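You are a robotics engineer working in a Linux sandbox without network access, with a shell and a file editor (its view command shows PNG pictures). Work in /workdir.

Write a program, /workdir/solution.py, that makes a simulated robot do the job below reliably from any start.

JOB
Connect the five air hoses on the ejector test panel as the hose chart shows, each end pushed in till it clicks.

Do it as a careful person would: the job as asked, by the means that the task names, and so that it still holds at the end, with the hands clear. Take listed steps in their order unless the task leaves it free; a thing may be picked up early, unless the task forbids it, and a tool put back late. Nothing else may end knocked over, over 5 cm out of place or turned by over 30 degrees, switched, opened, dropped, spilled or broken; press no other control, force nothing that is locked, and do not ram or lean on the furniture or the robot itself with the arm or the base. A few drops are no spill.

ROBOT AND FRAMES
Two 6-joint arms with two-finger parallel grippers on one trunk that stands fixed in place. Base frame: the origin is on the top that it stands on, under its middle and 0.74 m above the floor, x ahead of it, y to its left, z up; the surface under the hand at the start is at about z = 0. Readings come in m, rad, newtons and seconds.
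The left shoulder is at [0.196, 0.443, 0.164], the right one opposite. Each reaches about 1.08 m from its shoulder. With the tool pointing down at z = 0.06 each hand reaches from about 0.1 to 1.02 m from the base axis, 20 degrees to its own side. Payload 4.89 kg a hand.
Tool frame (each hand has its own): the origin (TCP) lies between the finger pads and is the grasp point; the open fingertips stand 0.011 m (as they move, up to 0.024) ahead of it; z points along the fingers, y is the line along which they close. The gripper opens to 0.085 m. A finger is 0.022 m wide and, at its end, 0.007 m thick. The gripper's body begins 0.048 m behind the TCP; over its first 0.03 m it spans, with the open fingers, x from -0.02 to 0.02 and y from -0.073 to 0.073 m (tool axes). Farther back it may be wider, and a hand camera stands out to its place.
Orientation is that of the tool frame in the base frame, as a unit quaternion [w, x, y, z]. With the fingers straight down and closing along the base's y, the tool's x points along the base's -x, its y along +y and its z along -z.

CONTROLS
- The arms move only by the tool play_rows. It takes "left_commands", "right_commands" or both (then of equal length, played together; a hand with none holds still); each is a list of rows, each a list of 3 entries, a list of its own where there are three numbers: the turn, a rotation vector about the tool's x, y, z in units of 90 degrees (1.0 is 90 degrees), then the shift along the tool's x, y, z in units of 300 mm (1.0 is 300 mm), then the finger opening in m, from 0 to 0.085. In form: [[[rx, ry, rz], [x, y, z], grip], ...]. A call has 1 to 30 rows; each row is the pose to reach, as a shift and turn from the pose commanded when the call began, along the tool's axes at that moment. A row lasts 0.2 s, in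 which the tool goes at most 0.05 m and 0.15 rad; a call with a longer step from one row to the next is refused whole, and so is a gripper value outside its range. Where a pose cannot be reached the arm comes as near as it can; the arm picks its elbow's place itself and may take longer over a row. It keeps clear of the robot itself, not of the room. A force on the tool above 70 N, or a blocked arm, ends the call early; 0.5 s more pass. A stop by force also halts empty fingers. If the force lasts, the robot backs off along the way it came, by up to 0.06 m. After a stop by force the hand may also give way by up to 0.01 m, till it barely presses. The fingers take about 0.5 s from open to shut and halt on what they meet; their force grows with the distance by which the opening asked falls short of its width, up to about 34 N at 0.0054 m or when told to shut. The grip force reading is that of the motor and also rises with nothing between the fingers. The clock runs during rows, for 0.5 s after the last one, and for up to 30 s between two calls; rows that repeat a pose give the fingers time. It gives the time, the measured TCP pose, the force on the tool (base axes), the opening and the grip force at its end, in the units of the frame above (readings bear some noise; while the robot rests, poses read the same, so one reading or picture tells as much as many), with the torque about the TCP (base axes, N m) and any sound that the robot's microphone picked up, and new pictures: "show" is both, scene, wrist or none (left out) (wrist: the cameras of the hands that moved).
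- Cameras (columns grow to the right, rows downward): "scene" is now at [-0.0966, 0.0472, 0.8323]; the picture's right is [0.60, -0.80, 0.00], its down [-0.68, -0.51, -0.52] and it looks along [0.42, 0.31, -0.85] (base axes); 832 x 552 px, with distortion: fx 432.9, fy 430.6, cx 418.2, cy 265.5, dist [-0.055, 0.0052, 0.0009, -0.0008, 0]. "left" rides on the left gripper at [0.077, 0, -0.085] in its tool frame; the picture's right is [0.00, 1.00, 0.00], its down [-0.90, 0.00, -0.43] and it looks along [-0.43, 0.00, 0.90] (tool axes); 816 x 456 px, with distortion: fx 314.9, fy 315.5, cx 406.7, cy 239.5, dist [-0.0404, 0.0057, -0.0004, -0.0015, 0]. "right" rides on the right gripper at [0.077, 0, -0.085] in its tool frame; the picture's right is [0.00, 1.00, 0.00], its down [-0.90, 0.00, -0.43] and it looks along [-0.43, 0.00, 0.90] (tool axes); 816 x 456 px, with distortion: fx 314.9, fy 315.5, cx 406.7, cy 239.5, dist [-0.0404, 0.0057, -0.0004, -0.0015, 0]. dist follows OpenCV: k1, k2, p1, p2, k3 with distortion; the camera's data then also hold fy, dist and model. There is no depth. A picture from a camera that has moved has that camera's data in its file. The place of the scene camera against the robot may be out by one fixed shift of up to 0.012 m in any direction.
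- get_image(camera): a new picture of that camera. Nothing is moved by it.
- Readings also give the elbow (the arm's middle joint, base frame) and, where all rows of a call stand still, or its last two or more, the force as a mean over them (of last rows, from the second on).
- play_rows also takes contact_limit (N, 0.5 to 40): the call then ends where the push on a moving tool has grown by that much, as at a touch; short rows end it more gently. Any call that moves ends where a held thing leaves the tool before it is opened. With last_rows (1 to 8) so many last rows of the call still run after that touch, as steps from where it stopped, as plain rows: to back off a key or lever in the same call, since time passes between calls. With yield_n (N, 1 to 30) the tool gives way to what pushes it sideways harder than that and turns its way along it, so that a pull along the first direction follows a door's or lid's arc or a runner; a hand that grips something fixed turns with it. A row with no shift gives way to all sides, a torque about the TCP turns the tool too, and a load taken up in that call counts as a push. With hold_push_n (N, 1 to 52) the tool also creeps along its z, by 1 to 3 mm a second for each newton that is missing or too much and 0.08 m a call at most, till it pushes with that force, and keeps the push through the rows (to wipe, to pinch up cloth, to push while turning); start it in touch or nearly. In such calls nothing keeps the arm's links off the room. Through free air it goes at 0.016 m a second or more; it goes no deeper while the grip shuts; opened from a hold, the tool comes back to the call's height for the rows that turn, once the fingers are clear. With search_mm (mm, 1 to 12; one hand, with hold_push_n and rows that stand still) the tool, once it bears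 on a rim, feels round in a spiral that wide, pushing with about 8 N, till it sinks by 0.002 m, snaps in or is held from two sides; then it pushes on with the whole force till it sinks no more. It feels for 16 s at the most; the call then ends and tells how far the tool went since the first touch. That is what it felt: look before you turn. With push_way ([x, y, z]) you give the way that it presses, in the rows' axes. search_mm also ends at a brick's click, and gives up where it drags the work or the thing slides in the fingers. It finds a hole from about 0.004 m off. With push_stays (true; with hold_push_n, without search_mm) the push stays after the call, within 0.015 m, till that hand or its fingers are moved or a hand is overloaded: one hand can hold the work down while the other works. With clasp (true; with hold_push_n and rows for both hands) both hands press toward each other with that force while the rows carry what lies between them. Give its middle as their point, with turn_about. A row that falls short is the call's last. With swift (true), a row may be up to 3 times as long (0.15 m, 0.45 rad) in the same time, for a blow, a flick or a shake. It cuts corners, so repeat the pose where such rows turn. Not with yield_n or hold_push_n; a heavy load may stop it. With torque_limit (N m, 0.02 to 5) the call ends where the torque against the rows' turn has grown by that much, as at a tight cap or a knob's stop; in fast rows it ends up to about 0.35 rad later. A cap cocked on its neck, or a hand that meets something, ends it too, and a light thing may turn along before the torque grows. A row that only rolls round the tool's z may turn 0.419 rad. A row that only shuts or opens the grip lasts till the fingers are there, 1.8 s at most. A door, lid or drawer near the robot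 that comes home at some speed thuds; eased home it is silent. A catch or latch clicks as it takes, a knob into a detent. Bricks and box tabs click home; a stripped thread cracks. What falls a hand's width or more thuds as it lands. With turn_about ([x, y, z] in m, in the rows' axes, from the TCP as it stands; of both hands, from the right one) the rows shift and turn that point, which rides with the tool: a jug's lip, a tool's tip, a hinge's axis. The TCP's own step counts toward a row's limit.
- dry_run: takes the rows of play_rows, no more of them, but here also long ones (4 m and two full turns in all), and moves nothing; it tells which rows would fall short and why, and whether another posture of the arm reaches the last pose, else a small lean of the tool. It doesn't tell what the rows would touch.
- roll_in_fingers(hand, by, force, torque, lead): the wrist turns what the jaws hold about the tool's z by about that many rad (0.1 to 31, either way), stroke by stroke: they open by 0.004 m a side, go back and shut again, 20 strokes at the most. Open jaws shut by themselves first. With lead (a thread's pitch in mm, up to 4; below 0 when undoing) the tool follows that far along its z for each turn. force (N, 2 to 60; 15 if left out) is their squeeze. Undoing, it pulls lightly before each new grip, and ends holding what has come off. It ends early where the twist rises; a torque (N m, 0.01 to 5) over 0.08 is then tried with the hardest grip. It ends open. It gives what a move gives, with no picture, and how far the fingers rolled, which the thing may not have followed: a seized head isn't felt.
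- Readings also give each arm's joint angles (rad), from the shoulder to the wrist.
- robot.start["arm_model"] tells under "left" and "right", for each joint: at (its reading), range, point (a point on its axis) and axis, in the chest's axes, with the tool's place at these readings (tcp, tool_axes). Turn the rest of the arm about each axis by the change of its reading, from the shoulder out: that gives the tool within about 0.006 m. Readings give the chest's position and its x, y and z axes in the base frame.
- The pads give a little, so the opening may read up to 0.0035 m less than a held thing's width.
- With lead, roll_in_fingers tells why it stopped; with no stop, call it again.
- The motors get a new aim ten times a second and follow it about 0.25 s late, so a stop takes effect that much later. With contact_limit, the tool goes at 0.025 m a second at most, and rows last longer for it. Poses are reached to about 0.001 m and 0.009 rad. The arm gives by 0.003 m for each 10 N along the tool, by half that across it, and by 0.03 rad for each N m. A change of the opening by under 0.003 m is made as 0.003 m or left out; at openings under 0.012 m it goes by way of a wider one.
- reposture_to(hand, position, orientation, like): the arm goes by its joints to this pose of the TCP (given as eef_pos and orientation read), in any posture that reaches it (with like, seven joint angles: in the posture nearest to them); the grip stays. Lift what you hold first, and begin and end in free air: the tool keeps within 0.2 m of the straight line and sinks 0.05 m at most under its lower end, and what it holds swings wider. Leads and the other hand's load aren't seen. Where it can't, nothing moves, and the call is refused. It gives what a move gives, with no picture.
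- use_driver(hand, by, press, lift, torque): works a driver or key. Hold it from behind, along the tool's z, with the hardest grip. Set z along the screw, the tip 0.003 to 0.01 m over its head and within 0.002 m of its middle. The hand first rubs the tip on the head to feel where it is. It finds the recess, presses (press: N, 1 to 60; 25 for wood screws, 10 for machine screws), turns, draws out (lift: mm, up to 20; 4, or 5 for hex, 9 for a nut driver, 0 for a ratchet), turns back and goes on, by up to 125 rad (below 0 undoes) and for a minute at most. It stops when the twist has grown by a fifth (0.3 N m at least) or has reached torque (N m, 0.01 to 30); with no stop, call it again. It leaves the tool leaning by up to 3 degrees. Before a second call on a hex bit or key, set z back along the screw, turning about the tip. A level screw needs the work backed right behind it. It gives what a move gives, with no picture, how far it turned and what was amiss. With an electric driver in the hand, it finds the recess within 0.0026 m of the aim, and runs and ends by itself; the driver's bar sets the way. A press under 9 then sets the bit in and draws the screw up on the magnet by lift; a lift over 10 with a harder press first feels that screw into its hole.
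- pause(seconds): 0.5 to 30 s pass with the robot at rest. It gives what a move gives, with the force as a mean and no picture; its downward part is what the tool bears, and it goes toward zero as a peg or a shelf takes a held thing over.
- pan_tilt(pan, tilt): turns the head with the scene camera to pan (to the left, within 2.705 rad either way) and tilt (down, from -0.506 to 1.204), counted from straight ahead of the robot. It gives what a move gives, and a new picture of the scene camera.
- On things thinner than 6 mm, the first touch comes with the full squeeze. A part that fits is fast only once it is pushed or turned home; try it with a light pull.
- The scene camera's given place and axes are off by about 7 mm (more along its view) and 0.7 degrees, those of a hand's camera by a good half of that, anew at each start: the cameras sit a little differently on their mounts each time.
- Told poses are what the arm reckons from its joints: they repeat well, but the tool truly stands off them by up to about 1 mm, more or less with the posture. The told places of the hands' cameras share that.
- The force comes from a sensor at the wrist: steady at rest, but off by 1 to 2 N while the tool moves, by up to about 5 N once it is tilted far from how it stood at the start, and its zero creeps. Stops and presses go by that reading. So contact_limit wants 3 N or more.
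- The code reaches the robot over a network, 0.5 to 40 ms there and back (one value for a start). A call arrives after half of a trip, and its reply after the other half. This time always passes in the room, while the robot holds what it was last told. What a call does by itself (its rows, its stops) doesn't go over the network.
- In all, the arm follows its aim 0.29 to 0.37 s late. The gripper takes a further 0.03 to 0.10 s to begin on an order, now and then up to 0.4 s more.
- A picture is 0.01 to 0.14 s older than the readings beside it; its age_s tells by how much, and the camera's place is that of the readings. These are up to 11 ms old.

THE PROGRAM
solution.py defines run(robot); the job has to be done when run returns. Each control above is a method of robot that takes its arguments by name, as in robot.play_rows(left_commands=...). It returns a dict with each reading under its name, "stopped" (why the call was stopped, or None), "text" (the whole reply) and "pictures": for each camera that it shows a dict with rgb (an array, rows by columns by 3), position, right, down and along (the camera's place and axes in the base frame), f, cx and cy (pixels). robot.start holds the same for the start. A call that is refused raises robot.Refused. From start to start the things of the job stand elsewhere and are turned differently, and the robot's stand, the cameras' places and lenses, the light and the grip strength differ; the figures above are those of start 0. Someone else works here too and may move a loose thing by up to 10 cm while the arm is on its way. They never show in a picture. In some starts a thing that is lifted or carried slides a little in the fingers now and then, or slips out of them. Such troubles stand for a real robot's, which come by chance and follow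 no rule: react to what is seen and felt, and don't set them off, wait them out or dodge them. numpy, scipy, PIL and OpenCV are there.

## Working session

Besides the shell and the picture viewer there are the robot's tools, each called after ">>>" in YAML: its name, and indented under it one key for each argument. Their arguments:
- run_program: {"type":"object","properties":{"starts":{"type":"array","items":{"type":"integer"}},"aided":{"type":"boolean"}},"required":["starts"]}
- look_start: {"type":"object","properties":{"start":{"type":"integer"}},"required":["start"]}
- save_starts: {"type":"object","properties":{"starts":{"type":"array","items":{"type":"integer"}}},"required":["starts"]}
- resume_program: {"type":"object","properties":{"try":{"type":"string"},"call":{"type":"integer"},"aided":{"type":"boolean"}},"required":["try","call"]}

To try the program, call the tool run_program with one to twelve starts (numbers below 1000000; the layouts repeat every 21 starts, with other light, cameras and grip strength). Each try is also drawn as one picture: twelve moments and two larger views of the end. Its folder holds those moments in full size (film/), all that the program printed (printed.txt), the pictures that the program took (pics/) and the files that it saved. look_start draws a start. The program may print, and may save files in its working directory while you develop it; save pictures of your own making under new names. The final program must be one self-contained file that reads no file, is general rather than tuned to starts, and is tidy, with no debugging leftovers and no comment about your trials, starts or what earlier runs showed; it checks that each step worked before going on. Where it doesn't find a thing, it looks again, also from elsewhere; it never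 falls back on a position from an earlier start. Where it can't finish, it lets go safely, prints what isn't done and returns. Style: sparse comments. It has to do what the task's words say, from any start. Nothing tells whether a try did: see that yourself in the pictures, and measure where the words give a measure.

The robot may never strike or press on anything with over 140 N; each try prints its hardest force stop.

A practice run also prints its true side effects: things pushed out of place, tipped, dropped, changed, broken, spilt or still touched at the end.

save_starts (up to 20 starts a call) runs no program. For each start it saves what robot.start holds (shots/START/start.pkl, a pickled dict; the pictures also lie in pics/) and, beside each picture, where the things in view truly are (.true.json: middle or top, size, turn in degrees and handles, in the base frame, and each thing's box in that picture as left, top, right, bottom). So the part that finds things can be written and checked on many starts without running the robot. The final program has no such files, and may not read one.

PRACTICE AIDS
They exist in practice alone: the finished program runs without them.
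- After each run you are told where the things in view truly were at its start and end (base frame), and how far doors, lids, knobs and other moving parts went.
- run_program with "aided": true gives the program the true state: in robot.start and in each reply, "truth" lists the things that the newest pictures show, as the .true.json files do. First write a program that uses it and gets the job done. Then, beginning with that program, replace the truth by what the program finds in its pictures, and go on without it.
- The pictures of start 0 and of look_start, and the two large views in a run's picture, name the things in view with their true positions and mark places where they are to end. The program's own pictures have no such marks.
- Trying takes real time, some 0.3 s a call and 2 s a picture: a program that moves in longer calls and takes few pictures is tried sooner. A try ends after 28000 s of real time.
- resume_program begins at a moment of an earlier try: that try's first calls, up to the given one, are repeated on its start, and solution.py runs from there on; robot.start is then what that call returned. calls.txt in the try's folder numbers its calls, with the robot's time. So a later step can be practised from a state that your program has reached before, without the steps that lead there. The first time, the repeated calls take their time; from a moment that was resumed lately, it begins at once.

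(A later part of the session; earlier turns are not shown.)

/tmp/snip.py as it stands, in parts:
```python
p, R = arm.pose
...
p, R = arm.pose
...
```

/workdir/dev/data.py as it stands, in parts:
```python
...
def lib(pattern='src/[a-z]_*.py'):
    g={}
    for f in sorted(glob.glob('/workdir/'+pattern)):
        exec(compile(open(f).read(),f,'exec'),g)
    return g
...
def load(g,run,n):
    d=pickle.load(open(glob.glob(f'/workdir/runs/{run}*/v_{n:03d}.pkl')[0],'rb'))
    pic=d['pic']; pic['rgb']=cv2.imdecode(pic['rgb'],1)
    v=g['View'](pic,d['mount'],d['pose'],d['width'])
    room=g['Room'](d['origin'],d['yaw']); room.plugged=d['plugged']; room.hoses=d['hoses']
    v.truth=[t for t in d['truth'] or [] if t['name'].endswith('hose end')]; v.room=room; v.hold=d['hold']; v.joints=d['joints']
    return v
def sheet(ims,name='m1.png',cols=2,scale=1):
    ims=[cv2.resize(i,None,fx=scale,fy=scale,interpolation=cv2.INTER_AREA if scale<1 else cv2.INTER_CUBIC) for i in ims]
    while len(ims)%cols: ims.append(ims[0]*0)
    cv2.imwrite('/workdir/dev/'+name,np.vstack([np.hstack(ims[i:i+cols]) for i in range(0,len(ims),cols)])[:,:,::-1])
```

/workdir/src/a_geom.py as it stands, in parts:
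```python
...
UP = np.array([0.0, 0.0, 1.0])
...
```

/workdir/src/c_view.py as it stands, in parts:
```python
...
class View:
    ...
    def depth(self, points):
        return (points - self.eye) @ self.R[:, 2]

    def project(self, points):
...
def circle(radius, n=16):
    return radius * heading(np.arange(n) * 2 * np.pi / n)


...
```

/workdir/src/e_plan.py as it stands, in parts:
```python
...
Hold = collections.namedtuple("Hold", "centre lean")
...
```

```bash
cd /workdir; cat src/e_plan.py
```

```text
# ---------------------------------------------------------------- planning

# How an end lies in the hand: its centre in the tool's frame, and its lean from the tool's z.
Hold = collections.namedtuple("Hold", "centre lean")
Grip = collections.namedtuple("Grip", "cost p R back opening hold roll depth skew")
LEANS, DEPTHS = (0.61, 0.785, 0.96), (0.0095, 0.0076, 0.0057)
LOOSE, STANDOFF = 0.026, 0.035
AZIMUTHS = np.arange(36) * np.pi / 18 - np.pi
JOINT_WEIGHTS = np.array([1.5, 1.5, 1.0, 1.0, 1.0, 0.6])


def tool_axes(axis, side, lean):
    """The hand leans from a sleeve's axis toward side."""
    c, s = np.cos(lean)[..., None], np.sin(lean)[..., None]
    return axes(axis * s + side * c, axis * c - side * s)


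def held_axis(hold):
    return np.array([np.sin(hold.lean), 0, np.cos(hold.lean)])


def upright(hold, tip, way):
    """The tool pose that stands a held end on tip, with the hand leaning toward azimuth way."""
    side = heading(np.asarray(way, float))
    R = tool_axes(np.broadcast_to(-UP, side.shape), side, np.float64(hold.lean))
    return tip + TIP * UP - R @ hold.centre, R


def plugged_end(room, port, colour):
    return End(colour, room.port(port) + (TIP - HOME_DEPTH) * UP, -UP)


def seated_arch(room, hose):
    return arch(*(plugged_end(room, port, hose.colour) for port in hose.ports), 60)


def fellow(hose, port):
    return hose.ports[hose.ports[0] == port]


def next_hoses(room, hoses):
    """The like hoses nearest the robot; but those on the right go last if one of them would pen the shoulder in."""
    middles = {hose: np.mean([PORTS[port] for port in hose.ports], 0) for hose in hoses}
    penned = any(room.with_hose(seated_arch(room, hose)).swing_limit > -1.5 for hose in hoses)
    ranks = {hose: (penned and y < 0, round(x, 2), hose.colour) for hose, (x, y, _) in middles.items()}
    return [hose for hose in hoses if ranks[hose] == min(ranks.values())]


def grip_pose(end, side, lean, depth, skew):
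    """The tool pose whose lower pad corners reach depth past the sleeve's axis."""
    lean, depth, skew = np.asarray(lean), np.asarray(depth), np.asarray(skew)
    side = across(side, end.axis)
    axis = end.axis * np.cos(skew)[..., None] + np.cross(side, end.axis) * np.sin(skew)[..., None]
    R = tool_axes(axis, side, lean)
    corner = FRONT - 0.0005 - 2 * FINGER_HALF * np.sin(lean) - MIDDLE
    p = end.centre + MIDDLE * end.axis + axis * corner[..., None] - side * depth[..., None]
    p = p - R @ [-FINGER_HALF, 0, FINGERTIP]
    return p, R, ((end.centre + MIDDLE * (end.axis - axis) - p)[..., None, :] @ R)[..., 0, :]


def tightness(spare):
    return np.where(spare < 0, np.inf, np.maximum(1 - spare / 0.012, 0) ** 2)


def grips(room, end, hoses):
    """The ways to take an end, cheapest first."""
    top = across(UP + [1e-3, 0, 0], end.axis)
    flat = abs(end.axis[2]) < 0.3
    found = []
    for skew in (0.0, 0.2, -0.2, 0.4, -0.4, 0.6, -0.6) if flat else (0.0,):
        roll, lean, depth, steep = (v.ravel() for v in np.meshgrid(
            [0.0] if skew else np.arange(24) * np.pi / 12, LEANS, DEPTHS, [0.0, 0.7]))
        side = top * np.cos(roll)[:, None] + np.cross(end.axis, top) * np.sin(roll)[:, None]
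        p, R, centre = grip_pose(end, side, lean, depth, np.full(len(roll), skew))
        back = side * np.cos(steep)[:, None] - end.axis * np.sin(steep)[:, None]
        opening = LOOSE + 0.028 * abs(np.tan(skew))
        cost = 4 * abs(skew) + 150 * (DEPTHS[0] - depth) + 0.8 * (lean - LEANS[0]) + 0.3 * steep
        for away in (0, 0.45 * STANDOFF, STANDOFF):
            ok = np.isfinite(cost)
            q = inverse(p[ok] + away * back[ok], R[ok])
            cost[ok] += 0.5 * tightness(room.clearance(q, opening)) + 120 * room.brushing(q, opening, hoses)
        found += [Grip(cost[k], p[k], R[k], back[k], opening, Hold(centre[k], lean[k]), side[k], depth[k], skew)
                  for k in np.flatnonzero(np.isfinite(cost))]
    return sorted(found, key=lambda grip: grip.cost)


def posture_cost(room, q, opening, hoses):
    return 0.5 * tightness(room.clearance(q, opening)) + 2500 * room.brushing(q, opening, hoses) ** 2


def seat_costs(room, port, hold, hoses):
    """The cost of pushing a held end into a port, for each of AZIMUTHS."""
    p, R = upright(hold, room.port(port) - HOME_DEPTH * UP, AZIMUTHS)
    return sum(weight * posture_cost(room, inverse(p + shift, R), LOOSE - 0.002, hoses) for shift, weight in (
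        (0 * UP, 1.0), (0.03 * UP, 0.3), (0.06 * UP, 0.2), (0.03 * heading(AZIMUTHS) + 0.012 * UP, 0.5)))


def fence(room, root, tips, hoses):
    """How nearly a hose that arches from root to each of tips meets other hoses."""
    spokes = root + (tips - root)[..., None, :] * np.linspace(0.15, 1, 12)[:, None]
    flat = [points[points[:, 2] > 0.05] * [1, 1, 0] for points in hoses]
    return np.maximum(1 - room.to_hoses(spokes * [1, 1, 0], flat).min(-1) / 0.025, 0)


class Carry:
    """A map of the ways in which the free end of a hose that sits in first can be brought over its port."""

    def __init__(self, room, hose, first, lean):
        self.room, self.pivot = room, room.port(first)
        self.hoses = [points for other, points in room.hoses.items() if other != hose]
        port, penned = fellow(hose, first), room.with_hose(seated_arch(room, hose))
        hold = Hold(grip_pose(End("", 0 * UP, -UP), [1.0, 0, 0], lean, DEPTHS[0], 0.0)[2], lean)
        offset = (room.port(port) - self.pivot)[:2]
        out, radius, way = np.meshgrid(azimuth(offset) + AZIMUTHS, norm(offset) + [-0.03, 0, 0.025, 0.05], AZIMUTHS,
                                       indexing="ij")
        tips = self.pivot * [1, 1, 0] + radius[..., None] * heading(out) + 0.085 * UP
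        q = inverse(*upright(hold, tips, way))
        inward = np.abs(wrap(way - out))
        cost = (np.where(inward > 2.7, np.inf, 3 * np.maximum(inward - 1.6, 0) ** 2)
                + 8 * fence(room, self.pivot, tips[:, :, :1], self.hoses)
                + 800 * np.maximum(0.012 - room.to_panel(tips), 0))
        ok = np.isfinite(cost + q[..., 0])
        cost[ok] += posture_cost(penned, q[ok], 0.014, self.hoses)
        cost[~ok] = np.inf
        # The swing round the pivot is unrolled to three quarters of a turn each way.
        steps = np.arange(-27, 28)
        nodes = np.arange(len(steps) * cost[0].size).reshape(len(steps), *cost[0].shape)
        cost, self.q = cost[(steps + 18) % 36].ravel(), q[(steps + 18) % 36].reshape(-1, 6)
        self.out = np.repeat(azimuth(offset) + steps * np.pi / 18, nodes[0].size)
        edges = []
        for step in list(itertools.product((1, 0, -1), repeat=3))[:13]:
            a, b = (v[max(step[0], 0):, max(step[1], 0):4 + min(step[1], 0)].ravel()
                    for v in (nodes, np.roll(nodes, step, (0, 1, 2))))
            weight = norm(np.array(step)) * (0.03 + 0.08 * (cost[a] + cost[b]))
            edges.append(np.c_[a, b, weight][(weight < np.inf) & (np.abs(self.q[a] - self.q[b]).max(1) < 0.6)])
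        a, b, weight = np.vstack(edges).T
        graph = coo_matrix((weight, (a.astype(int), b.astype(int))), (len(cost), len(cost)))
        seat = seat_costs(penned, port, hold, self.hoses) + cost[nodes[27, 1]] * 0.5
        self.goals = nodes[27, 1][seat < np.inf]
        self.costs, self.toward = dijkstra(graph, False, self.goals, True)
        self.costs += seat[seat < np.inf, None]

    def entries(self, end, grip):
        """A few good (cost, joint angles after the lift, goal, node) for a grip."""
        q, out = inverse(grip.p + 0.02 * UP, grip.R), azimuth(end.centre - self.pivot)
        nodes = np.flatnonzero((np.abs(wrap(self.out - out)) < 0.4) & np.isfinite(self.costs).any(0))
        if np.isnan(q).any() or not len(nodes):
            return []
        # A hose stays free of twist if its end turns twice as far as it swings.
        turn = (self.q[self.goals] - q) @ [-1, 0, 0, 0, 0, 1]
        swing = self.out[self.goals, None] - self.out[nodes] + wrap(self.out[nodes] - out)
        costs = (self.costs[:, nodes] + 0.12 * (turn[:, None] - 2 * swing) ** 2
                 + 0.25 * (np.abs(self.q[nodes] - q) ** 1.5) @ JOINT_WEIGHTS)
        return [(costs[:, k].min(), q, costs[:, k].argmin(), nodes[k]) for k in np.argsort(costs.min(0))[:18:6]]

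    def lift_cost(self, q, node, hold):
        path = np.linspace(q, self.q[node], 12)
        p, R = forward(path)
        tips, ferrules = (p + R @ (hold.centre + s * held_axis(hold)) for s in (TIP, FERRULE))
        span = norm(ferrules - self.pivot - 0.034 * UP)
        return (posture_cost(self.room, path[1:], 0.014, self.hoses).max()
                + 300 * np.maximum(0.003 - np.minimum(self.room.to_panel(tips), tips[:, 2]), 0).max()
                + 300 * max(span.max() - max(span[0], 0.19), 0))

    def path(self, q, goal, node):
        nodes = [node]
        while nodes[-1] != self.goals[goal]:
            nodes.append(self.toward[goal, nodes[-1]])
        return list(zip(*forward(np.vstack([np.linspace(q, self.q[node], 12)[:-1], self.q[nodes]]))))


def plan_second(room, end, carries, hoses, shunned=(), tries=40):
    """The cheapest (cost, grip, path) that brings a free end over its port, or None."""
    options, seen = [], set()
    for grip in grips(room, end, hoses):
        kind = (*np.round(grip.roll, 2), grip.hold.lean, grip.skew)
        if grip.hold.lean in carries and kind not in seen and len(seen) < tries:
            seen.add(kind)
            extra = grip.cost + 1.5 * sum(grip.roll @ roll > 0.85 for roll in shunned)
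            options += [(cost + extra, grip, *rest) for cost, *rest in carries[grip.hold.lean].entries(end, grip)]
    best = (np.inf,)
    for cost, grip, q, goal, node in sorted(options, key=lambda option: option[0])[:tries]:
        if cost < best[0]:
            cost += carries[grip.hold.lean].lift_cost(q, node, grip.hold)
        if cost < best[0]:
            best = (cost, grip, carries[grip.hold.lean].path(q, goal, node))
    return best if best[0] < np.inf else None


def hanging_end(root, out):
    """Where the free end comes to rest when the other one stands upright as root."""
    way = heading(np.float64(out))
    return End(root.colour, root.centre * [1, 1, 0] + 0.168 * way + 0.019 * UP, 0.5 * way - 0.866 * UP)


def hanging_hose(root, out):
    free = hanging_end(root, out)
    return np.vstack([arch(root, free, 60), free.centre + np.outer([REAR, MIDDLE, FRONT], free.axis)])


def landing_costs(room, hose, first):
    """For each of AZIMUTHS, the cost of going on from a hose that hangs that way out of first."""
    root, carries = plugged_end(room, first, hose.colour), {LEANS[0]: Carry(room, hose, first, LEANS[0])}
    others, costs = carries[LEANS[0]].hoses, []
    sweep = links(np.linspace([-1.7, 0, 2, 2, 1.6, 0], [0.4, 0, 2, 2, 1.6, 0], 8))
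    for out in AZIMUTHS:
        free, points = hanging_end(root, out), hanging_hose(root, out)
        cost = (2 * np.clip(1 - room.to_panel(points[-12:] + 0.01 * UP).min() / 0.02, 0, 1.5)
                + 2 * np.clip(1 - room.to_walls(points).min() / 0.04, 0, 2)
                + 2 * np.clip(0.3 - to_upper_arm(points[20:], sweep).min() / 0.04, 0, 2)
                + 6 * fence(room, root.centre, free.centre, others))
        plan = plan_second(room, free, carries, others + [points[:45]], tries=5) if cost < 7 else None
        costs.append(cost + 0.7 * min(plan[0] if plan else 10, 10))
    return ndimage.gaussian_filter1d(np.array(costs), 1.2, mode="wrap")


def first_costs(room, colour, landings, hold, flop):
    """The cost of each (port, index in AZIMUTHS) for a first end whose hose flops by flop from straight ahead."""
    costs, outs, hoses = {}, AZIMUTHS + np.pi + flop, list(room.hoses.values())
    for port, landing in landings.items():
        root = plugged_end(room, port, colour)
        cost = seat_costs(room, port, hold, hoses) + np.interp(outs, AZIMUTHS, landing, period=2 * np.pi)
        hose = (hanging_hose(root, 0)[20::6] - root.centre) @ rotation(np.outer(outs, UP)).swapaxes(1, 2) + root.centre
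        for height in (0, 0.1, 0.2):
            q = inverse(*upright(hold, room.port(port) + height * UP, AZIMUTHS))
            cost += posture_cost(room, q, 0.014, hoses) + 1.5 * np.clip(
                1 - to_upper_arm(hose + height * UP, links(np.nan_to_num(q))).min(1) / 0.04, 0, 2)
        costs.update({(port, k): cost[k] for k in np.flatnonzero(np.isfinite(cost))})
    return costs


def viewpoints(room, points, distance, count, near, floor, steepness=0.6, axis=None):
    """Tool poses near the joint angles given that see points from different sides."""
    target, outward = points.mean(0), directions(260)
    outward = outward[outward[:, 2] > steepness]
    eyes = target + distance * outward
    lines = points[:, None] + unit(eyes[:, None] - points)[:, :, None] * np.linspace(0.008, 0.16, 16)[:, None]
    open_ = (np.minimum(room.to_panel(lines, plugs=False), room.to_walls(lines) + 0.025) > 0.002).all(-1)
    which, spin = np.divmod(np.arange(12 * len(eyes)), 12)
    p, R = camera_pose(eyes[which], target, heading(spin * np.pi / 6), above=0.22)
    seen = (points - eyes[which, None]) @ R @ rotation([0, -CAMERA_LEAN, 0])
    column, row = np.abs(seen[..., 1]) / seen[..., 2], -seen[..., 0] / seen[..., 2]
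    framed = (seen[..., 2] > 0.05) & (column < 1.1) & (np.abs(row + 0.03) < 0.62) & (row < np.maximum(
        0.02, 0.7 * (column - 0.3)))
    q = inverse(p, R)
    cost = 5 * (1 - (framed & open_[which]).mean(1)) + 0.3 * np.abs(q - near) @ JOINT_WEIGHTS
    if axis is not None:
        cost += 2 * (outward[which] @ axis) ** 4 + 20 * np.maximum(
            0.008 - room.to_hoses(lines[:, :, 3:]).min((1, 2)), 0)[which]
    ok = np.flatnonzero(np.isfinite(cost) & (p[:, 2] > floor))
    ok = ok[room.clearance(q[ok], LOOSE) > 0.005]
    ok = ok[room.brushing(q[ok], LOOSE + 0.02, shoulder=False) == 0]
    cost[ok] += 300 * room.shouldering(np.linspace(near[0], q[ok, 0], 8)).max(0)
    poses = []
    while len(ok) and len(poses) < count:
        k = ok[cost[ok].argmin()]
        poses.append((p[k], R[k]))
        apart = outward[which] @ outward[which[k]]
        cost += 0.25 * np.abs(q - q[k]) @ JOINT_WEIGHTS
        ok = ok[apart[ok] < np.cos(0.55)]
    return poses
```

```bash
cd /workdir; cat src/f_job.py | head -330
```

```text
# ---------------------------------------------------------------- measuring what is held

def sight_port(views, guess):
    """Where the pictures put a port's mouth."""
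    A, b = np.eye(3), guess.copy()
    for view in views:
        pixel = find_bore(view, guess, 0.003)
        if pixel is not None:
            ray = view.rays(pixel)[0]
            weight = 12 * (np.eye(3) - np.outer(ray, ray))
            A, b = A + weight, b + weight @ view.eye
    return np.linalg.solve(A, b)


def sight_hold(view, hold, colour):
    """The hold, corrected if the sleeve's edges show that it has slid in the fingers."""
    (p, R), axis, sideways = view.pose, held_axis(hold), np.eye(3)[1]
    side, shifts = np.cross(sideways, axis), np.arange(-0.01, 0.01, 0.0001)
    metal = np.sqrt(view.gray + 5) if colour == "black" else (
        np.sqrt(view.rgb.min(2) + 5.0) - 0.5 * view.stain(colour) / np.sqrt(view.gray + 20))
    metal = cv2.GaussianBlur(metal, (0, 0), 0.6)
    marks = hold.centre + np.array([[FRONT - 0.0003, 0.0062], [REAR, 0.0043], [FERRULE, 0.0041]]) @ [axis, side]
    steps = []
    for mark, half, sign in zip(marks, (0.0015, 0.0035, 0.0025), (1, -1, 1)):
        points = mark + shifts[:, None, None] * axis + np.outer(np.linspace(-half, half, 9), sideways)
        steps.append(np.maximum(sign * np.gradient(sample(metal, view.project(p + points @ R.T), 0.0).mean(1)), 0))
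    match = ndimage.maximum_filter1d(steps, 15).prod(0)
    if match.max() < 0.005:
        return hold
    steps = np.array(steps) * (np.abs(shifts - shifts[match > 0.98 * match.max()].mean()) < 0.0013)
    weights = np.maximum(steps - 0.6 * steps.max(1, keepdims=True), 0) + 1e-12
    slid = weights @ shifts / weights.sum(1)
    normals = np.cross(sideways, marks + np.outer(slid, axis) - R.T @ (view.eye - p))[::2]
    along, aside = np.linalg.solve(normals @ np.c_[axis, side], normals @ axis * slid[::2]) - 0.0005
    log('   sight', 1000 * along, 1000 * aside, 1000 * (slid[1] - slid[2]), match.max())  #dev
    if not 0.0001 < slid[1] - slid[2] < 0.0011:
        return hold
    return hold._replace(centre=hold.centre + along * (abs(along) > 0.0012) * axis
                         + aside * (abs(aside) > 0.0023) * side)


def sight_flop(view, shifted, end):
    """The azimuth toward which the hose of a held upright end hangs; its far end rides with the camera."""
    best = (1.0, None)
    for ray, depth in blobs(view, end.colour):
        if shifted.shows(end.colour, shifted.eye + depth * ray) == 1:
            points = view.eye + np.outer(np.linspace(0.7, 1.4, 71) * depth / (ray @ view.R[:, 2]), ray) - end.centre
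            off = norm(np.c_[(norm(points[:, :2]) - 0.165) / 0.05, (points[:, 2] + 0.04) / 0.07,
                             np.linspace(-0.75, 1, 71)])
            if off.min() < best[0]:
                best = (off.min(), azimuth(points[off.argmin()]))
    return best[1]


# ---------------------------------------------------------------- the job

LOOKOUTS = ((0.3, 0.41, 0.36), (0.3, 0.3, 0.4), (0.26, 0.5, 0.4))
CALIBRATION = (((-0.02, 0.17, 0.28), (-0.02, 0.06, 0), (0.7, -0.7, 0)), ((0.09, 0, 0.24), (-0.05, 0, 0.05), (0, -1, 0)),
               ((-0.04, 0, 0.22), (-0.04, 0, 0), (1, 0.3, 0)), ((-0.02, -0.17, 0.28), (-0.02, -0.06, 0), (0.3, 1, 0)))
CHART_EYES, CHART_MIDDLE = ((0.03, -0.04, 0.36), (0.02, -0.1, 0.39), (0.05, 0.08, 0.38)), (0.26, 0, 0.12)
LEFT_REST, RIGHT_REST = np.array([0.3, 0.0, 1.5, 1.5, np.pi / 2, 0.0]), np.array([0.5, -0.3, 0.32])
HIGH, CARRY = 0.21, 0.33
TURNING_PLACE = (0.1, -0.08, CARRY)
PECKS = sorted(itertools.product(np.arange(-3, 4) * 0.0022, np.arange(-1, 2) * 0.0018),
               key=lambda at: np.hypot(at[0] + 0.0008, 2.2 * at[1]))[:15]
SETBACKS_PER_HOSE = 8


class Setback(Exception):
    pass


def spread(x0, x1, y0, y1, z=0.01):
    return np.array([(x, y, z) for x in np.linspace(x0, x1, 5) for y in np.linspace(y0, y1, 4)])


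def spots_on(end):
    return end.centre + np.outer([TIP, FRONT, MIDDLE, REAR, FERRULE - 0.01], end.axis)


def clutter(lying, end):
    """The points of hoses on the table, but for those of this end."""
    return lying[to_segment(lying, *(end.centre + np.outer([TIP, -0.05], end.axis))) > 0.0095]


class Job:
    def __init__(self, robot):
        self.robot = robot
        self.arm = Arm(robot, Room(np.array(LOOKOUTS[0]) * [1, 1, 0] + [0.07, 0, 0]))
        self.hoses, self.latched = [], set()
        self.standoff, self.hold, self.dropped = None, None, False
        self.shunned = collections.defaultdict(list)

    @property
    def room(self):
        return self.arm.room

    def tour(self, poses, floor):
        return [self.arm.look() for p, R in poses if self.arm.travel(p, R, floor, hold=2)]

    def survey(self, points, distance=0.33, count=3):
        self.rise(HIGH)
        return self.tour(viewpoints(self.room, points, distance, count, self.arm.joints, HIGH, 0.7), HIGH)

    def rise(self, height, **options):
        """Goes up along the freest straight line."""
        p, R = self.arm.aim
        if p[2] > height - 0.005:
            return True
        slants = np.vstack([0 * UP, circle(0.25, 8), circle(0.6, 8)])
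        points = p + (UP + slants)[:, None] * np.linspace(0, height - p[2], 25)[:, None]
        q = inverse(points, np.broadcast_to(R, points.shape[:2] + (3, 3)))
        spare = self.room.clearance(q, self.arm.width)
        free = np.logical_and.accumulate(spare >= np.clip(spare[:, :1], -0.02, 0) - 0.001, 1).sum(1)
        brush = self.room.brushing(q, self.arm.width).mean(1)
        k = (free / 25 - 60 * brush - 0.15 * norm(slants)).argmax()
        log('   rise', k, free[k], brush[k])  #dev
        return self.arm.move(points[k, free[k] - 1] if free[k] else points[0, 6], step=0.02, **options)

    def park_right_arm(self):
        start = self.robot.start
        w, x, y, z = start["right_orientation"]
        shift = Rotation.from_quat([x, y, z, w]).inv().apply(RIGHT_REST - start["right_eef_pos"])
        self.robot.play_rows(right_commands=[[[0, 0, 0], (shift * t / 0.3).tolist(), 0.085]
                                             for t in np.linspace(0, 1, int(norm(shift) / 0.04) + 2)[1:]])

    def locate_panel(self):
        for eye in np.array(LOOKOUTS):
            views = self.tour([camera_pose(eye, eye * [1, 1, 0], [1, 0, 0])], 0.2)
            room = find_panel(views[0]) if views else None
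            if room:
                self.arm.room = room
                views += self.tour([camera_pose(room.place(eye), room.place(at), away)
                                    for eye, at, away in CALIBRATION], 0.15)
                fitted = calibrate(views, room)
                if fitted:
                    self.arm.mount, self.arm.room = fitted
                    log('ROOM', self.arm.mount, self.room.origin, self.room.yaw)  #dev
                    return
        raise Setback("the panel was not found")

    def study_chart(self):
        room = self.room
        for eye in CHART_EYES:
            for view in self.tour([camera_pose(room.place(eye), room.place(CHART_MIDDLE), [1, 0, 0.5], 0.15)], 0.2):
                self.hoses = read_chart(view, room) or []
            if self.hoses:
                log('CHART', self.hoses)  #dev
                return
        raise Setback("the chart could not be read")

    def loose_ends(self, views, colour):
        plugs = [plugged_end(self.room, port, colour).centre for port in self.room.plugged]
        ends = [self.settled(end) for end in find_ends(views, colour, self.room)
                if all(norm(end.centre - plug) > 0.012 for plug in plugs) and self.room.to_hoses(end.centre) > 0.008]
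        for end in ends: log('  found', end.centre, end.axis, versus(end))  #dev
        return ends

    def settled(self, end):
        """Puts an end that seems to lie on the table exactly on it."""
        table = self.room.origin[2] + SLEEVE_R
        if abs(end.centre[2] - table) > 0.0018 or abs(end.axis[2]) > 0.05:
            return end
        return End(end.colour, np.r_[end.centre[:2], table], unit(end.axis * [1, 1, 0]))

    def refine(self, end, grip=None):
        """Measures an end from close by, in postures like that of the grip."""
        near = inverse(grip.p, grip.R) if grip else self.arm.joints
        views = []
        for p, R in viewpoints(self.room, spots_on(end), 0.19, 4, near, end.centre[2] + 0.05, 0.4, end.axis):
            views += self.tour([(p, R)], min(p[2], HIGH))
            if len(views) < 2:
                continue
            for guess in itertools.chain([end], (other for other in find_ends(views, end.colour, self.room)
                                                 if norm(other.centre - end.centre) < 0.015)):
                fitted, shares = fit_end(views, fit_end(views, guess)[0])
                log('  refine', fitted.centre, fitted.axis, shares, versus(fitted))  #dev
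                if sorted(shares)[-2] > 0.7:
                    return self.settled(fitted), [view for view, share in zip(views, shares) if share > 0.5]
        raise Setback(f"the {end.colour} end is not where it was seen")

    def confirm(self, end, views):
        """A last look at an end, which may have crept or been moved."""
        view = self.arm.look()
        fitted, shares = fit_end(views + [view], end)
        log('  standoff', fitted.centre, fitted.axis, shares, versus(fitted))  #dev
        if shares[-1] < 0.5:
            alone, (share,) = fit_end([view], fit_end([view], end)[0])
            log('  standoff alone', alone.centre, alone.axis, share, versus(alone))  #dev
            if share > max(0.6, shares[-1] + 0.2):
                fitted, shares = alone, [share]
        if shares[-1] < 0.3 or norm(fitted.centre - end.centre) > 0.006 or fitted.axis @ end.axis < 0.98:
            raise Setback(f"the {end.colour} end has moved")
        return self.settled(fitted)

    def take(self, end, grip, views):
        arm = self.arm
        log('  grip', grip.cost, grip.p, 'lean', grip.hold.lean, 'depth', grip.depth, 'skew', grip.skew, 'roll', grip.roll, 'back', grip.back)  #dev
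        above = grip.p + STANDOFF * grip.back
        if not arm.travel(above, grip.R, min(above[2], 0.1), grip=grip.opening, hold=2):
            raise Setback(f"no way leads to the {end.colour} end")
        end = self.confirm(end, views)
        p, R, _ = grip_pose(end, grip.roll, grip.hold.lean, grip.depth, grip.skew)
        self.standoff = arm.aim
        arm.move(p + 0.6 * STANDOFF * grip.back, R, step=0.01)
        if arm.move(p, R, step=0.004, hold=2, contact_limit=5):
            arm.settle(p, R)
        elif norm(arm.pose[0] - p) < 0.003:
            arm.move(arm.pose[0] + 0.0007 * grip.back, R, hold=1)
        else:
            raise Setback(f"the fingers met something on their way to the {end.colour} end")
        p, R = arm.pose
        arm.play([], grip=0, hold=3)
        arm.trail.clear()
        log('  closed', arm.width, arm.reply['left_gripper_force'], arm.force, arm.pose[0] - p)  #dev
        if not self.holding():
            raise Setback(f"the fingers did not close on the {end.colour} sleeve")
        axis = R.T @ end.axis
        hold = Hold(None, np.arctan2(axis[0], axis[2]))
        middle = R.T @ (end.centre + MIDDLE * end.axis - p) * [1, 0, 1]
        self.hold = hold._replace(centre=middle - MIDDLE * held_axis(hold))
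        log('  hold', self.hold)  #dev
        arm.look(); log('   held', versus(self.held(end.colour)))  #dev

    def held(self, colour):
        p, R = self.arm.pose
        return End(colour, p + R @ self.hold.centre, R @ held_axis(self.hold))

    def holding(self):
        return 0.0113 < self.arm.width < 0.0142

    def check_grip(self):
        if not self.holding():
            self.dropped = True
            raise Setback("the end slipped out of the fingers")

    def first_end(self, hoses):
        """Picks up a loose hose and plugs one end of it in, as one of these like hoses."""
        arm, room, colour = self.arm, self.room, hoses[0].colour
        side = 1 if sum(PORTS[port][1] for port in hoses[0].ports) > 0 else -1
        regions = [spread(-0.24, 0.24, 0.16 * side, 0.38 * side), spread(-0.24, 0.24, -0.16 * side, -0.38 * side)]
        regions.insert(0 if self.dropped else 2, spread(-0.24, 0.16, -0.18, 0.18))

        def ways(end):
            return grips(room, end, [clutter(lying, end), *room.hoses.values()])

        def cost(option):
            grip, end = option
            return (grip.cost + 3 * sum(norm(end.centre - place) < 0.02 for place in self.shunned[colour])
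                    + 20 * self.dropped * room.to_panel(end.centre))

        for region in regions:
            views = self.survey(room.place(region))
            lying = lying_hoses(views, room)
            options = [(found[0], end) for end in self.loose_ends(views, colour) if (found := ways(end))]
            if options:
                break
        else:
            raise Setback(f"no {colour} hose was found within reach")
        grip, end = min(options, key=cost)
        self.shunned[colour].append(end.centre)
        end, views = self.refine(end, grip)
        found = ways(end)
        if not found:
            raise Setback(f"the {colour} end is out of reach")
        self.take(end, found[0], views)
        arm.move(arm.aim[0] + 0.02 * UP, step=0.02)
        if not self.rise(CARRY, contact_limit=6):
            raise Setback(f"the {colour} hose caught on something")
        self.check_grip()
        port, way, out = self.present(colour, {port: landing_costs(room, hose, port)
                                               for hose in hoses for port in hose.ports})
        self.seat(port, colour, way, 0.1)
        hose = next(hose for hose in hoses if port in hose.ports)
        room.hoses[hose] = hanging_hose(plugged_end(room, port, colour), out)
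        self.dropped = False
        self.let_go(way)

    def carry_high(self, tip, way=None):
        """Brings the held end upright over tip; with no way given, by the least motion."""
        arm = self.arm
        if way is None:
            q = inverse(*upright(self.hold, tip, AZIMUTHS))
            free = self.room.clearance(q, 0.014) > 0.005
            way = AZIMUTHS[np.where(free, np.abs(q - arm.joints) @ JOINT_WEIGHTS, np.inf).argmin()]
        arrived = arm.travel(*upright(self.hold, tip, way), CARRY - 0.04, speed=0.7, hold=4)
        self.check_grip()
        return way if arrived else None

    def present(self, colour, landings):
        """Holds a first end over the port, and in the way, from which its hose falls best."""
        arm, spot, choice = self.arm, self.room.place(TURNING_PLACE), None
        way = self.carry_high(spot)
        for tries_left in (3, 2, 1, 0):
            if way is None:
                break
            end, view = self.held(colour), arm.look()
            log('   held', versus(end), true_flop(self, colour, way))  #dev
            arm.move(arm.aim[0] + 0.04 * UP, step=0.015, hold=3)
            out = sight_flop(view, arm.look(), end)
            flop = 0.0 if out is None else wrap(out - way - np.pi)
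            costs = first_costs(self.room, colour, landings, self.hold, flop)
            if not costs:
                break
            best = min(costs, key=costs.get)
            log('  flop', out is not None, np.degrees(flop), 'now', choice, costs.get(choice), 'best', best, costs[best])  #dev
            if choice in costs and (costs[choice] < costs[best] + 0.6 or not tries_left):
                return choice[0], way, way + np.pi + flop
            if choice:
                self.carry_high(spot)
            choice = best
            self.carry_high(spot, AZIMUTHS[choice[1]])
            way = self.carry_high(self.room.port(choice[0]) * [1, 1, 0] + (CARRY - 0.04) * UP, AZIMUTHS[choice[1]])
        raise Setback(f"no port for the {colour} hose can be reached")

    def follow_hose(self, hose, port):
        """Looks at the hose in a port from more and more sides; gives its other end and the views."""
        root = plugged_end(self.room, port, hose.colour)
        ring = root.centre * [1, 1, 0] + circle(0.17, 12) + 0.03 * UP
        views, expected = [], self.room.hoses[hose]
        for points, distance in ((np.vstack([expected[::6], expected[-1] + circle(0.04, 6) - 0.03 * UP]), 0.3),
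                                 (ring, 0.4), (ring[:7], 0.33), (ring[6:], 0.33)):
            views = views[-3:] + self.survey(points, distance)
            if len(views) < 3:
                continue
            points, end, share = trace(views, root, self.room)
            log('  traced', share, end.centre, end.axis, versus(end))  #dev
            if share > 0.9 and (judge(views, end) > 0.3).sum() >= 2:
```

```bash
cd /workdir; cat src/f_job.py | tail -n +331; cat dev/hooks.py
```

```text
                self.room.hoses[hose] = points
                fitted, shares = fit_end(views, fit_end(views, end)[0])
                log('  fitted', shares, versus(fitted))  #dev
                return fitted if sorted(shares)[-2] > 0.65 else end, views
        raise Setback(f"the hose in {port} could not be followed to its other end")

    def second_end(self, hose, first):
        """Plugs in the free end of a hose that sits in first."""
        arm, room, port = self.arm, self.room, fellow(hose, first)
        room.plugged.pop(port, None)
        end, views = self.follow_hose(hose, first)
        own, lying = room.hoses[hose], lying_hoses(views, room)
        carries = {lean: Carry(room, hose, first, lean) for lean in LEANS}

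        def planned(end):
            hoses = [clutter(lying, end), own[norm(own - end.centre) > 0.05], *carries[LEANS[0]].hoses]
            plan = plan_second(room, end, carries, hoses, self.shunned[port])
            log('  plan second', plan and plan[0], 'out', np.degrees(azimuth(end.centre - room.port(first))), norm((end.centre - room.port(first))[:2]))  #dev
            return plan or (None, None, None)

        end, views = self.refine(end, planned(end)[1])
        _, grip, path = planned(end)
        if grip is None:
            raise Setback(f"the free end of the hose in {first} cannot be brought to {port}")
        self.shunned[port].append(grip.roll)
        self.take(end, grip, views)
        if not arm.follow(path, contact_limit=7):
            raise Setback(f"the {hose.colour} hose caught on something")
        way = azimuth(path[-1][1][:, 0])
        self.seat(port, hose.colour, way, 0.05)
        room.hoses[hose] = seated_arch(room, hose)
        arm.room = room.with_hose(room.hoses[hose])
        self.let_go(way)
        end, _ = self.follow_hose(hose, port)
        log('  arc', 1000 * (end.centre - plugged_end(room, first, hose.colour).centre))  #dev

    def seat(self, port, colour, way, height):
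        """Lowers the held end from height over a port and pushes it in."""
        arm, views = self.arm, []
        for above in (height, 0.018):
            arm.move(*upright(self.hold, self.room.port(port) + above * UP, way), step=0.012, hold=2)
            self.check_grip()
            views.append(arm.look())
            log('   held', versus(self.held(colour)), true_flop(self, colour, way))  #dev
            self.hold = sight_hold(views[-1], self.hold, colour)
        mouth = sight_port(views, self.room.port(port))
        self.mouth = mouth; log('  seat', port, 'way', np.degrees(way), 'mouth-port', 1000 * (mouth - self.room.port(port)))  #dev
        p, R = upright(self.hold, mouth, way)
        arm.heard.discard("snap")
        trail = list(arm.trail)
        for ahead, aside in PECKS:
            log('    peck', ahead, aside)  #dev
            if self.push(p + ahead * heading(way) + aside * R[:, 1], R):
                break
            arm.move(np.r_[arm.pose[0][:2], max(arm.pose[0][2], p[2]) + 0.003], R, loaded=True)
            arm.trail = list(trail)
        else:
            raise Setback(f"the {colour} end did not find the bore of {port}")
        self.room.plugged[port] = colour
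        if not self.clicked():
            self.rock()
        if not self.clicked():
            self.push_by_shoulder(mouth, R)
        if self.clicked():
            self.latched.add(port)
        print(f"{colour} end in {port}: {'clicked' if self.clicked() else 'no click yet'}")

    def clicked(self):
        return "snap" in self.arm.heard

    def push(self, p, R):
        """Steps the held end down through the pose p, giving way sideways; False if it misses the bore."""
        arm = self.arm
        arm.move(p + 0.0025 * UP, R, step=0.006, hold=2)
        arm.settle(p + 0.0025 * UP, R)
        zero, force, touch, inside = arm.force, np.zeros(3), None, False
        while force[2] < 28 and arm.pose[0][2] > p[2] - HOME_DEPTH - 0.003 and not self.clicked():
            step = 0.001 if inside else 0.0013
            arm.play([(arm.aim[0] + 0.00017 * force * [1, 1, 0] - step * UP, R)], hold=2, loaded=True)
            force, moved = arm.force - zero, arm.pose[0] - p
            log('     push', 1000 * moved, force, arm.heard)  #dev
            self.check_grip()
            if inside or self.clicked():
                continue
            if norm(moved[:2]) > 0.0035 or (touch is None and moved[2] < -0.006):
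                return False
            if touch is None and force[2] > 2.5:
                touch = (moved[2], force[2])
            elif touch and force[2] > max(8.5, touch[1] + 4):
                inside = touch[0] - moved[2] > 0.00012 * (force[2] - touch[1])
                if not inside:
                    return False
        return inside or self.clicked()

    def rock(self):
        """Leans the pushed end to and fro about its tip, as it may have turned in the fingers."""
        arm = self.arm
        p, R = arm.aim
        tip = p + R @ (self.hold.centre + TIP * held_axis(self.hold))
        for angle in (-0.08, 0.08, -0.16, 0.16, 0.0):
            turn = rotation(angle * R[:, 1])
            pose = (tip + turn @ (p - tip), turn @ R)
            if not self.clicked() and self.room.clearance(inverse(pose[0] + 0.008 * UP, pose[1]), 0.014) > -0.004:
                arm.move(*pose, turn=0.04, hold=2, loaded=True)
                log('     rock', angle, arm.force, arm.heard)  #dev

    def push_by_shoulder(self, mouth, R):
        """Takes the hose just behind the sleeve, which gives a firmer push than friction."""
        arm, hold = self.arm, self.hold
        p = arm.pose[0]
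        edge = (FINGERTIP - hold.centre[2]) / np.cos(hold.lean) + 0.0048 * np.tan(hold.lean)
        height = mouth[2] - 0.004 + TIP - (R @ hold.centre)[2] + edge - REAR + 0.001
        arm.play([(p, R)], hold=1, loaded=True)
        arm.play([], grip=0.022, hold=1)
        arm.move(np.r_[p[:2], height], step=0.01, hold=1)
        arm.play([], grip=0, hold=3)
        zero, force = arm.force, np.zeros(3)
        while force[2] < 34 and arm.pose[0][2] > height - 0.012 and arm.width > 0.004 and not self.clicked():
            arm.play([(arm.aim[0] - 0.0015 * UP, R)], hold=2, loaded=True)
            force = arm.force - zero
            log('     shoulder', 1000 * (arm.pose[0] - np.r_[p[:2], height]), force, arm.width, arm.heard)  #dev
        middle = arm.aim[0]
        for shift in circle(0.0025, 6):
            if force[2] > 15 and not self.clicked():
                arm.play([(middle + shift, R)], hold=2, loaded=True)
                log('     wiggle', 1000 * (arm.pose[0] - np.r_[p[:2], height]), arm.force - zero, arm.width, arm.heard)  #dev

    def let_go(self, way):
        arm = self.arm
        p, R = arm.pose
        arm.play([(p, R)], hold=1, loaded=True)
        arm.play([], grip=LOOSE - 0.002, hold=2)
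        arm.move(p + 0.03 * heading(way) + 0.012 * UP, step=0.01)
        self.standoff = None
        self.rise(HIGH)

    def recover(self):
        """Takes what the hand holds back to where it came from, and lets go."""
        arm = self.arm
        arm.aim = arm.pose
        if arm.grip == 0:
            if arm.trail and (arm.width < 0.003 or not arm.follow(arm.trail[::-1], contact_limit=8)):
                self.standoff = None
            arm.play([], grip=LOOSE + 0.006, hold=3)
        if self.standoff:
            arm.follow([self.standoff], contact_limit=8)
        self.standoff = None
        self.rise(HIGH)
        arm.play([], grip=LOOSE)

    def inspect(self):
        """Looks at the ends that were plugged in, and forgets those that are not home."""
        room, popped = self.room, "pop" in self.arm.heard
        self.arm.heard.clear()
        plugs = {port: plugged_end(room, port, colour) for port, colour in room.plugged.items()}
        for distance in (0.26, 0.32, 0.22) if plugs else ():
            views = self.survey(np.array([end.centre + s * UP for end in plugs.values() for s in (-0.009, 0.02)]),
                                distance, 4)
            count = len(self.latched)
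            for port, end in plugs.items():
                empty = any(find_bore(view, room.port(port), 0.001) is not None for view in views)
                fitted, shares = fit_end(views, end)
                seen = sum(share > 0.65 for share in shares) >= 2
                log('  inspect', port, empty, seen, 1000 * (fitted.centre - end.centre), np.round(shares, 2))  #dev
                if empty and not seen:
                    room.plugged.pop(port, None)
                if (empty and not seen) or (popped and seen and fitted.centre[2] > end.centre[2] + 0.0025):
                    self.latched.discard(port)
            if not popped or len(self.latched) < count:
                break
        for hose in self.hoses:
            if not set(hose.ports) & set(room.plugged):
                room.hoses.pop(hose, None)

    def undone(self):
        return [hose for hose in self.hoses if not set(hose.ports) <= self.latched]

    def work(self):
        tries = collections.Counter()
        while todo := [hose for hose in self.undone() if tries[hose] < SETBACKS_PER_HOSE + 2]:
            begun = [(port not in self.latched, hose, port) for hose in todo for port in hose.ports
                     if port in self.room.plugged]
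            hoses = [min(begun)[1]] if begun else next_hoses(self.room, todo)
            log('STEP', hoses[0].colour, [h.ports for h in hoses], begun and min(begun)[2])  #dev
            tries[hoses[0]] += 1
            try:
                if begun:
                    self.second_end(*min(begun)[1:])
                else:
                    self.first_end(hoses)
                if "pop" in self.arm.heard or not self.undone():
                    self.inspect()
            except (Setback, self.robot.Refused) as setback:
                print(setback)
                log('SETBACK', setback); DEV['setbacks'] = DEV.get('setbacks', 0) + 1  #dev
                if DEV['setbacks'] > 5: return  #dev
                self.recover()
                if "pop" in self.arm.heard or tries[hoses[0]] > 3:
                    self.inspect()

    def finish(self):
        self.recover()
        self.arm.travel(*forward(LEFT_REST), HIGH)
        for hose in self.undone():
            print(f"not done: the {hose.colour} hose from {hose.ports[0]} to {hose.ports[1]}")
        if self.hoses and not self.undone():
            print("all five hoses are connected")


def run(robot):
    job = Job(robot)
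    try:
        job.park_right_arm()
        job.locate_panel()
        job.study_chart()
        job.arm.play([], grip=LOOSE)
        job.work()
    except (Setback, robot.Refused) as setback:
        print(f"not done: {setback}")
    job.finish()
    log('DONE', len(job.latched), 'setbacks', DEV.get('setbacks', 0))  #dev


# ---- dev hooks
import pickle, time
np.set_printoptions(precision=4, suppress=True, linewidth=200)
DEV = {'n': 0, 'truth': [], 'calls': 0, 't': 0.0}
def fmt(x):
    if isinstance(x, (float, np.floating)): return f'{x:.4f}'
    if isinstance(x, (list, tuple)): return '(' + ', '.join(fmt(v) for v in x) + ')'
    return str(x)
def log(*a):
    with open('log.txt', 'a') as f: print(f"[{DEV['calls']} {DEV['t']:.0f}s p{DEV['n']}]", *[fmt(x) for x in a], file=f)
_listen = Arm.listen
def listen(self, reply):
    DEV['calls'] += 1; DEV['t'] = reply['time_s']
    _listen(self, reply)
    keys = ('time_s', 'left_', 'right_', 'chest', 'head', 'left joints', 'right joints')
    odd = [l for l in reply['text'].split('\n') if l.strip() and not l.startswith(keys)]
    if odd or reply['stopped']: log('      !!', reply['stopped'], odd, self.pose[0])
Arm.listen = listen
def look(self):
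    r = self.robot.get_image(camera='left')
    DEV['n'] += 1; DEV['calls'] += 1
    pic = dict(r['pictures']['left'])
    DEV['truth'] = [t for t in r.get('truth') or [] if t['name'].endswith('hose end')] + DEV['truth'][:0]
    DEV.setdefault('recent', []).append(DEV['truth'])
    small = dict(pic); small['rgb'] = cv2.imencode('.png', pic['rgb'])[1]
    pickle.dump(dict(pic=small, pose=self.pose, width=self.width, truth=r.get('truth'), mount=self.mount, origin=self.room.origin, yaw=self.room.yaw,
                     limit=self.room.swing_limit, plugged=dict(self.room.plugged), latched=set(DEV["job"].latched), hoses={tuple(k): v for k, v in self.room.hoses.items()}, joints=self.joints, hold=tuple(DEV['job'].hold or ())), open(f"v_{DEV['n']:03d}.pkl", 'wb'))
    return View(pic, self.mount, self.pose, self.width)
Arm.look = look
_init = Job.__init__
def init(self, robot):
    _init(self, robot); DEV['job'] = self
Job.__init__ = init
def truths(colour, n=3):
    return [t for ts in DEV.get('recent', [])[::-1][:n] for t in ts if t['name'].startswith(colour)]
def versus(end):
    ts = [t for t in truths(end.colour) if norm(np.array(t['centre']) - end.centre) < 0.03]
    if not ts: return 'no truth'
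    t = ts[0]
    return f"err {np.round(1000 * (end.centre - t['centre']), 1)} yaw {np.degrees(azimuth(end.axis)):.0f}/{t.get('yaw')} tilt {np.degrees(np.arccos(-end.axis[2])):.1f}/{t.get('tilt')}"
def true_flop(job, colour, way):
    c = job.held(colour).centre
    out = []
    for t in truths(colour, 1):
        d = np.array(t['centre']) - c
        if 0.03 < norm(d) < 0.26: out.append(f"true flop {np.degrees(wrap(azimuth(d) - way - np.pi)):.0f} reach {norm(d[:2]):.3f} dz {d[2]:.3f}")
    return out
```

```bash
cd /workdir; cat dev/t22.py dev/data.py dev/v.py dev/resume.py dev/sum.sh dev/t16.py; ls -la /tmp/flops.pkl; ls runs | tail -30
```

```text
from data import *
g=lib('src/[a-f]_*.py'); globals().update(g)
out=[]
for d in sorted(sum([glob.glob(f'/workdir/runs/{r}*') for r in sys.argv[1:]],[])):
    run=d.split('/')[-1]; colour=None
    for l in open(d+'/log.txt'):
        if 'STEP' in l: colour=l.split('STEP')[1].split()[0]
        m=re.search(r'p(\d+)\] +flop (?!blob)',l)
        if not m: continue
        n=int(m[1]); ns=[n] if run<'021' else [n-1,n]
        vs=[load(g,run,k) for k in ns]; v=vs[0]; h=Hold(*v.hold); p,R=v.pose; c=p+R@h.centre; way=azimuth(R[:,0])
        ts=[np.array(t['centre'])-c for t in v.truth if t['name'].startswith(colour)]
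        ts=[t for t in ts if 0.1<norm(t[:2])<0.22 and -0.11<t[2]<0]
        f=wrap(azimuth(ts[0])-way-np.pi) if ts else np.nan
        out.append((run,ns,colour,f,*( (norm(ts[0][:2]),ts[0][2]) if ts else (np.nan,np.nan)),h.lean))
pickle.dump(out,open('/tmp/flops.pkl','wb'))
A=np.array([o[3:] for o in out]); print(len(A),np.isnan(A[:,0]).sum(),np.nanpercentile(A[:,1],[0,5,50,95,100]),np.nanpercentile(A[:,2],[0,5,50,95,100]))
print(np.histogram(np.degrees(A[:,0][~np.isnan(A[:,0])]),np.arange(-120,121,15)))
import pickle, glob, re, numpy as np, sys, os
sys.path.insert(0,'/workdir')
def lib(pattern='src/[a-z]_*.py'):
    g={}
    for f in sorted(glob.glob('/workdir/'+pattern)):
        exec(compile(open(f).read(),f,'exec'),g)
    return g
def survey(g,k,names=('top','c0','c1','c2','c3','r','chart','l')):
    d=glob.glob(f'/workdir/runs/01[012]_start{k}')[0]
    txt=open(d+'/printed.txt').read()
    nums=[float(x) for x in re.findall(r'-?\d+\.?\d*(?:e[-+]\d+)?',[l for l in txt.split('\n') if l.startswith('RESULT')][0])]
    mount=np.array(nums[:6]); room=g['Room'](nums[6:9],nums[9])
    views={}; truth={}
    for n in names:
        pic,pose,w,t=pickle.load(open(f'{d}/v_{n}.pkl','rb'))
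        views[n]=g['View'](pic,mount,pose,w)
        for e in t or []:
            if e['name'].endswith('hose end'): truth[tuple(np.round(e['centre'],2))]=e
    return views,room,list(truth.values())
import cv2
def load(g,run,n):
    d=pickle.load(open(glob.glob(f'/workdir/runs/{run}*/v_{n:03d}.pkl')[0],'rb'))
    pic=d['pic']; pic['rgb']=cv2.imdecode(pic['rgb'],1)
    v=g['View'](pic,d['mount'],d['pose'],d['width'])
    room=g['Room'](d['origin'],d['yaw']); room.plugged=d['plugged']; room.hoses=d['hoses']
    v.truth=[t for t in d['truth'] or [] if t['name'].endswith('hose end')]; v.room=room; v.hold=d['hold']; v.joints=d['joints']
    return v
def sheet(ims,name='m1.png',cols=2,scale=1):
    ims=[cv2.resize(i,None,fx=scale,fy=scale,interpolation=cv2.INTER_AREA if scale<1 else cv2.INTER_CUBIC) for i in ims]
    while len(ims)%cols: ims.append(ims[0]*0)
    cv2.imwrite('/workdir/dev/'+name,np.vstack([np.hstack(ims[i:i+cols]) for i in range(0,len(ims),cols)])[:,:,::-1])
from data import *
g=lib('src/[a-e]_*.py')
run=sys.argv[1]; ims=[]
for n in sys.argv[2:]:
    v=load(g,run,int(n)); im=v.rgb.copy(); cv2.putText(im,n,(5,20),0,0.7,(255,0,255),2); ims.append(im)
sheet(ims,cols=2 if len(ims)<7 else 3,scale=1 if len(ims)<7 else 0.7)
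# usage: resume.py RUN VIEW snippet.py   -> solution.py with the job's state restored
import sys,glob,pickle,base64,subprocess
run,n,snip=sys.argv[1:4]
d=pickle.load(open(glob.glob(f'/workdir/runs/{run}*/v_{int(n):03d}.pkl')[0],'rb'))
st={k:d.get(k) for k in ('mount','origin','yaw','plugged','hoses','hold','limit','latched')}
subprocess.run(['/workdir/dev/build.sh'])
open('/workdir/solution.py','a').write(f'''
import base64
STATE = pickle.loads(base64.b64decode("{base64.b64encode(pickle.dumps(st)).decode()}"))
def run(robot):
    job = Job(robot); arm = job.arm
    arm.room = room = Room(STATE['origin'], STATE['yaw']); arm.mount = STATE['mount']
    job.hoses = [Hose('yellow', ('1B', 'LEFT BACK')), Hose('yellow', ('2B', 'RIGHT BACK')), Hose('blue', ('1A', 'LEFT OUT')), Hose('blue', ('2A', 'RIGHT OUT')), Hose('black', ('P', 'AIR'))]
    room.plugged = STATE['plugged']; job.latched = STATE['latched'] or set(room.plugged)
    room.hoses = {{next(h for h in job.hoses if k == tuple(h) or k in h.ports): v for k, v in STATE['hoses'].items()}}
    if STATE['limit'] is not None: room.swing_limit = STATE['limit']
    if STATE['hold']: job.hold = Hold(*STATE['hold'])
    arm.grip = 0 if arm.width < 0.015 else LOOSE
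'''+''.join('    '+l for l in open(snip)))
#!/bin/bash
# summary of runs
for d in /workdir/runs/$1*; do echo "== $d"; grep -E "SETBACK|DONE|Error|!!|shoulder|wiggle|peck" $d/log.txt | grep -v "None (heard: snap)" | grep -v "peck 0.0000 0.0000" | cut -c1-${2:-200} | head -${3:-30}; done
from data import *
g=lib('src/[a-e]_*.py'); globals().update(g)
np.set_printoptions(precision=1,suppress=True,linewidth=250)
hold=Hold(grip_pose(End('y',np.zeros(3),np.array([1.,0,0])),UP,0.61,0.0057,0.0)[2],0.61)
W={'LY':Hose('yellow',('1B','LEFT BACK')),'RY':Hose('yellow',('2B','RIGHT BACK')),'LB':Hose('blue',('1A','LEFT OUT')),'RB':Hose('blue',('2A','RIGHT OUT')),'K':Hose('black',('P','AIR'))}
P=[[0.37,0.403,0],[0.37,0.353,0],[0.37,0.453,0],[0.32,0.453,0]]
for P in [P[int(k)] for k in sys.argv[1]]:
 for order in sys.argv[2:]:
  room=Room(P); print(P,order)
  for key in order.split(','):
    hose=W[key]; colour,pair=hose
    arc=seated_arch(room,hose)
    L={a:landing_costs(room,hose,a) for a in pair}
    out=[]
    for f in range(-90,91,20):
        c=first_costs(room,colour,L,hold,np.radians(f)); b=min(c,key=c.get) if c else None
        out.append('%4.1f/%s/%4d'%(c[b],b[0][:1]+b[0][-1:],np.degrees(AZIMUTHS[b[1]])) if b else '   -   ')
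    room=room.with_hose(arc)
    print('%2s'%key,'%4d'%np.degrees(-room.swing_limit),' '.join(out))
    if os.environ.get('V'):
      for a in pair: print('     %10s land'%a,''.join(str(int(min(x,9))) for x in L[a]),' seat',''.join(str(int(min(x,9))) if x<np.inf else '.' for x in seat_costs(room,a,hold,list(room.hoses.values()))))
    room.plugged[pair[0]]=room.plugged[pair[1]]=colour; room.hoses[hose]=arc
-rw-r--r-- 1 agent agent 17205 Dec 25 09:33 /tmp/flops.pkl
014_start0
014_start1
014_start2
014_start3
015_start0
015_start1
015_start2
015_start3
016_start0
016_start1
016_start2
016_start3
017_start15
017_start20
017_start4
017_start5
017_start6
017_start7
017_start8
017_start9
018_start20
019_start20
020_start4
021_start12
021_start14
021_start15
021_start20
021_start5
021_start7
022_start5
```

```bash
cd /workdir/dev; export OMP_NUM_THREADS=1; cat > t23.py <<'E'
from data import *
g=lib('src/[a-f]_*.py'); globals().update(g)
L=pickle.load(open('/tmp/flops.pkl','rb'))
L=[l for l in L if l[0]>='016']
print(len(L))
L.sort(key=lambda l: np.nan_to_num(l[3],nan=9))
ims=[]
for l in L[::len(L)//12][:12]:
    v=load(g,l[0],l[1][0]); im=v.rgb.copy()
    h=Hold(*v.hold); p,R=v.pose; c=p+R@h.centre
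    cv2.putText(im,f'{l[0]} {l[1][0]} {l[2]} {np.degrees(l[3]):.0f}',(5,25),0,0.9,(255,0,255),2)
    ring=c+circle(0.167,72)-0.05*UP
    for u in v.project(ring)[v.depth(ring)>0.02]: cv2.circle(im,tuple(u.astype(int)),1,(255,0,0),-1)
    ims.append(im)
sheet(ims,cols=3,scale=0.7)
E
python t23.py
```

```text
178
```

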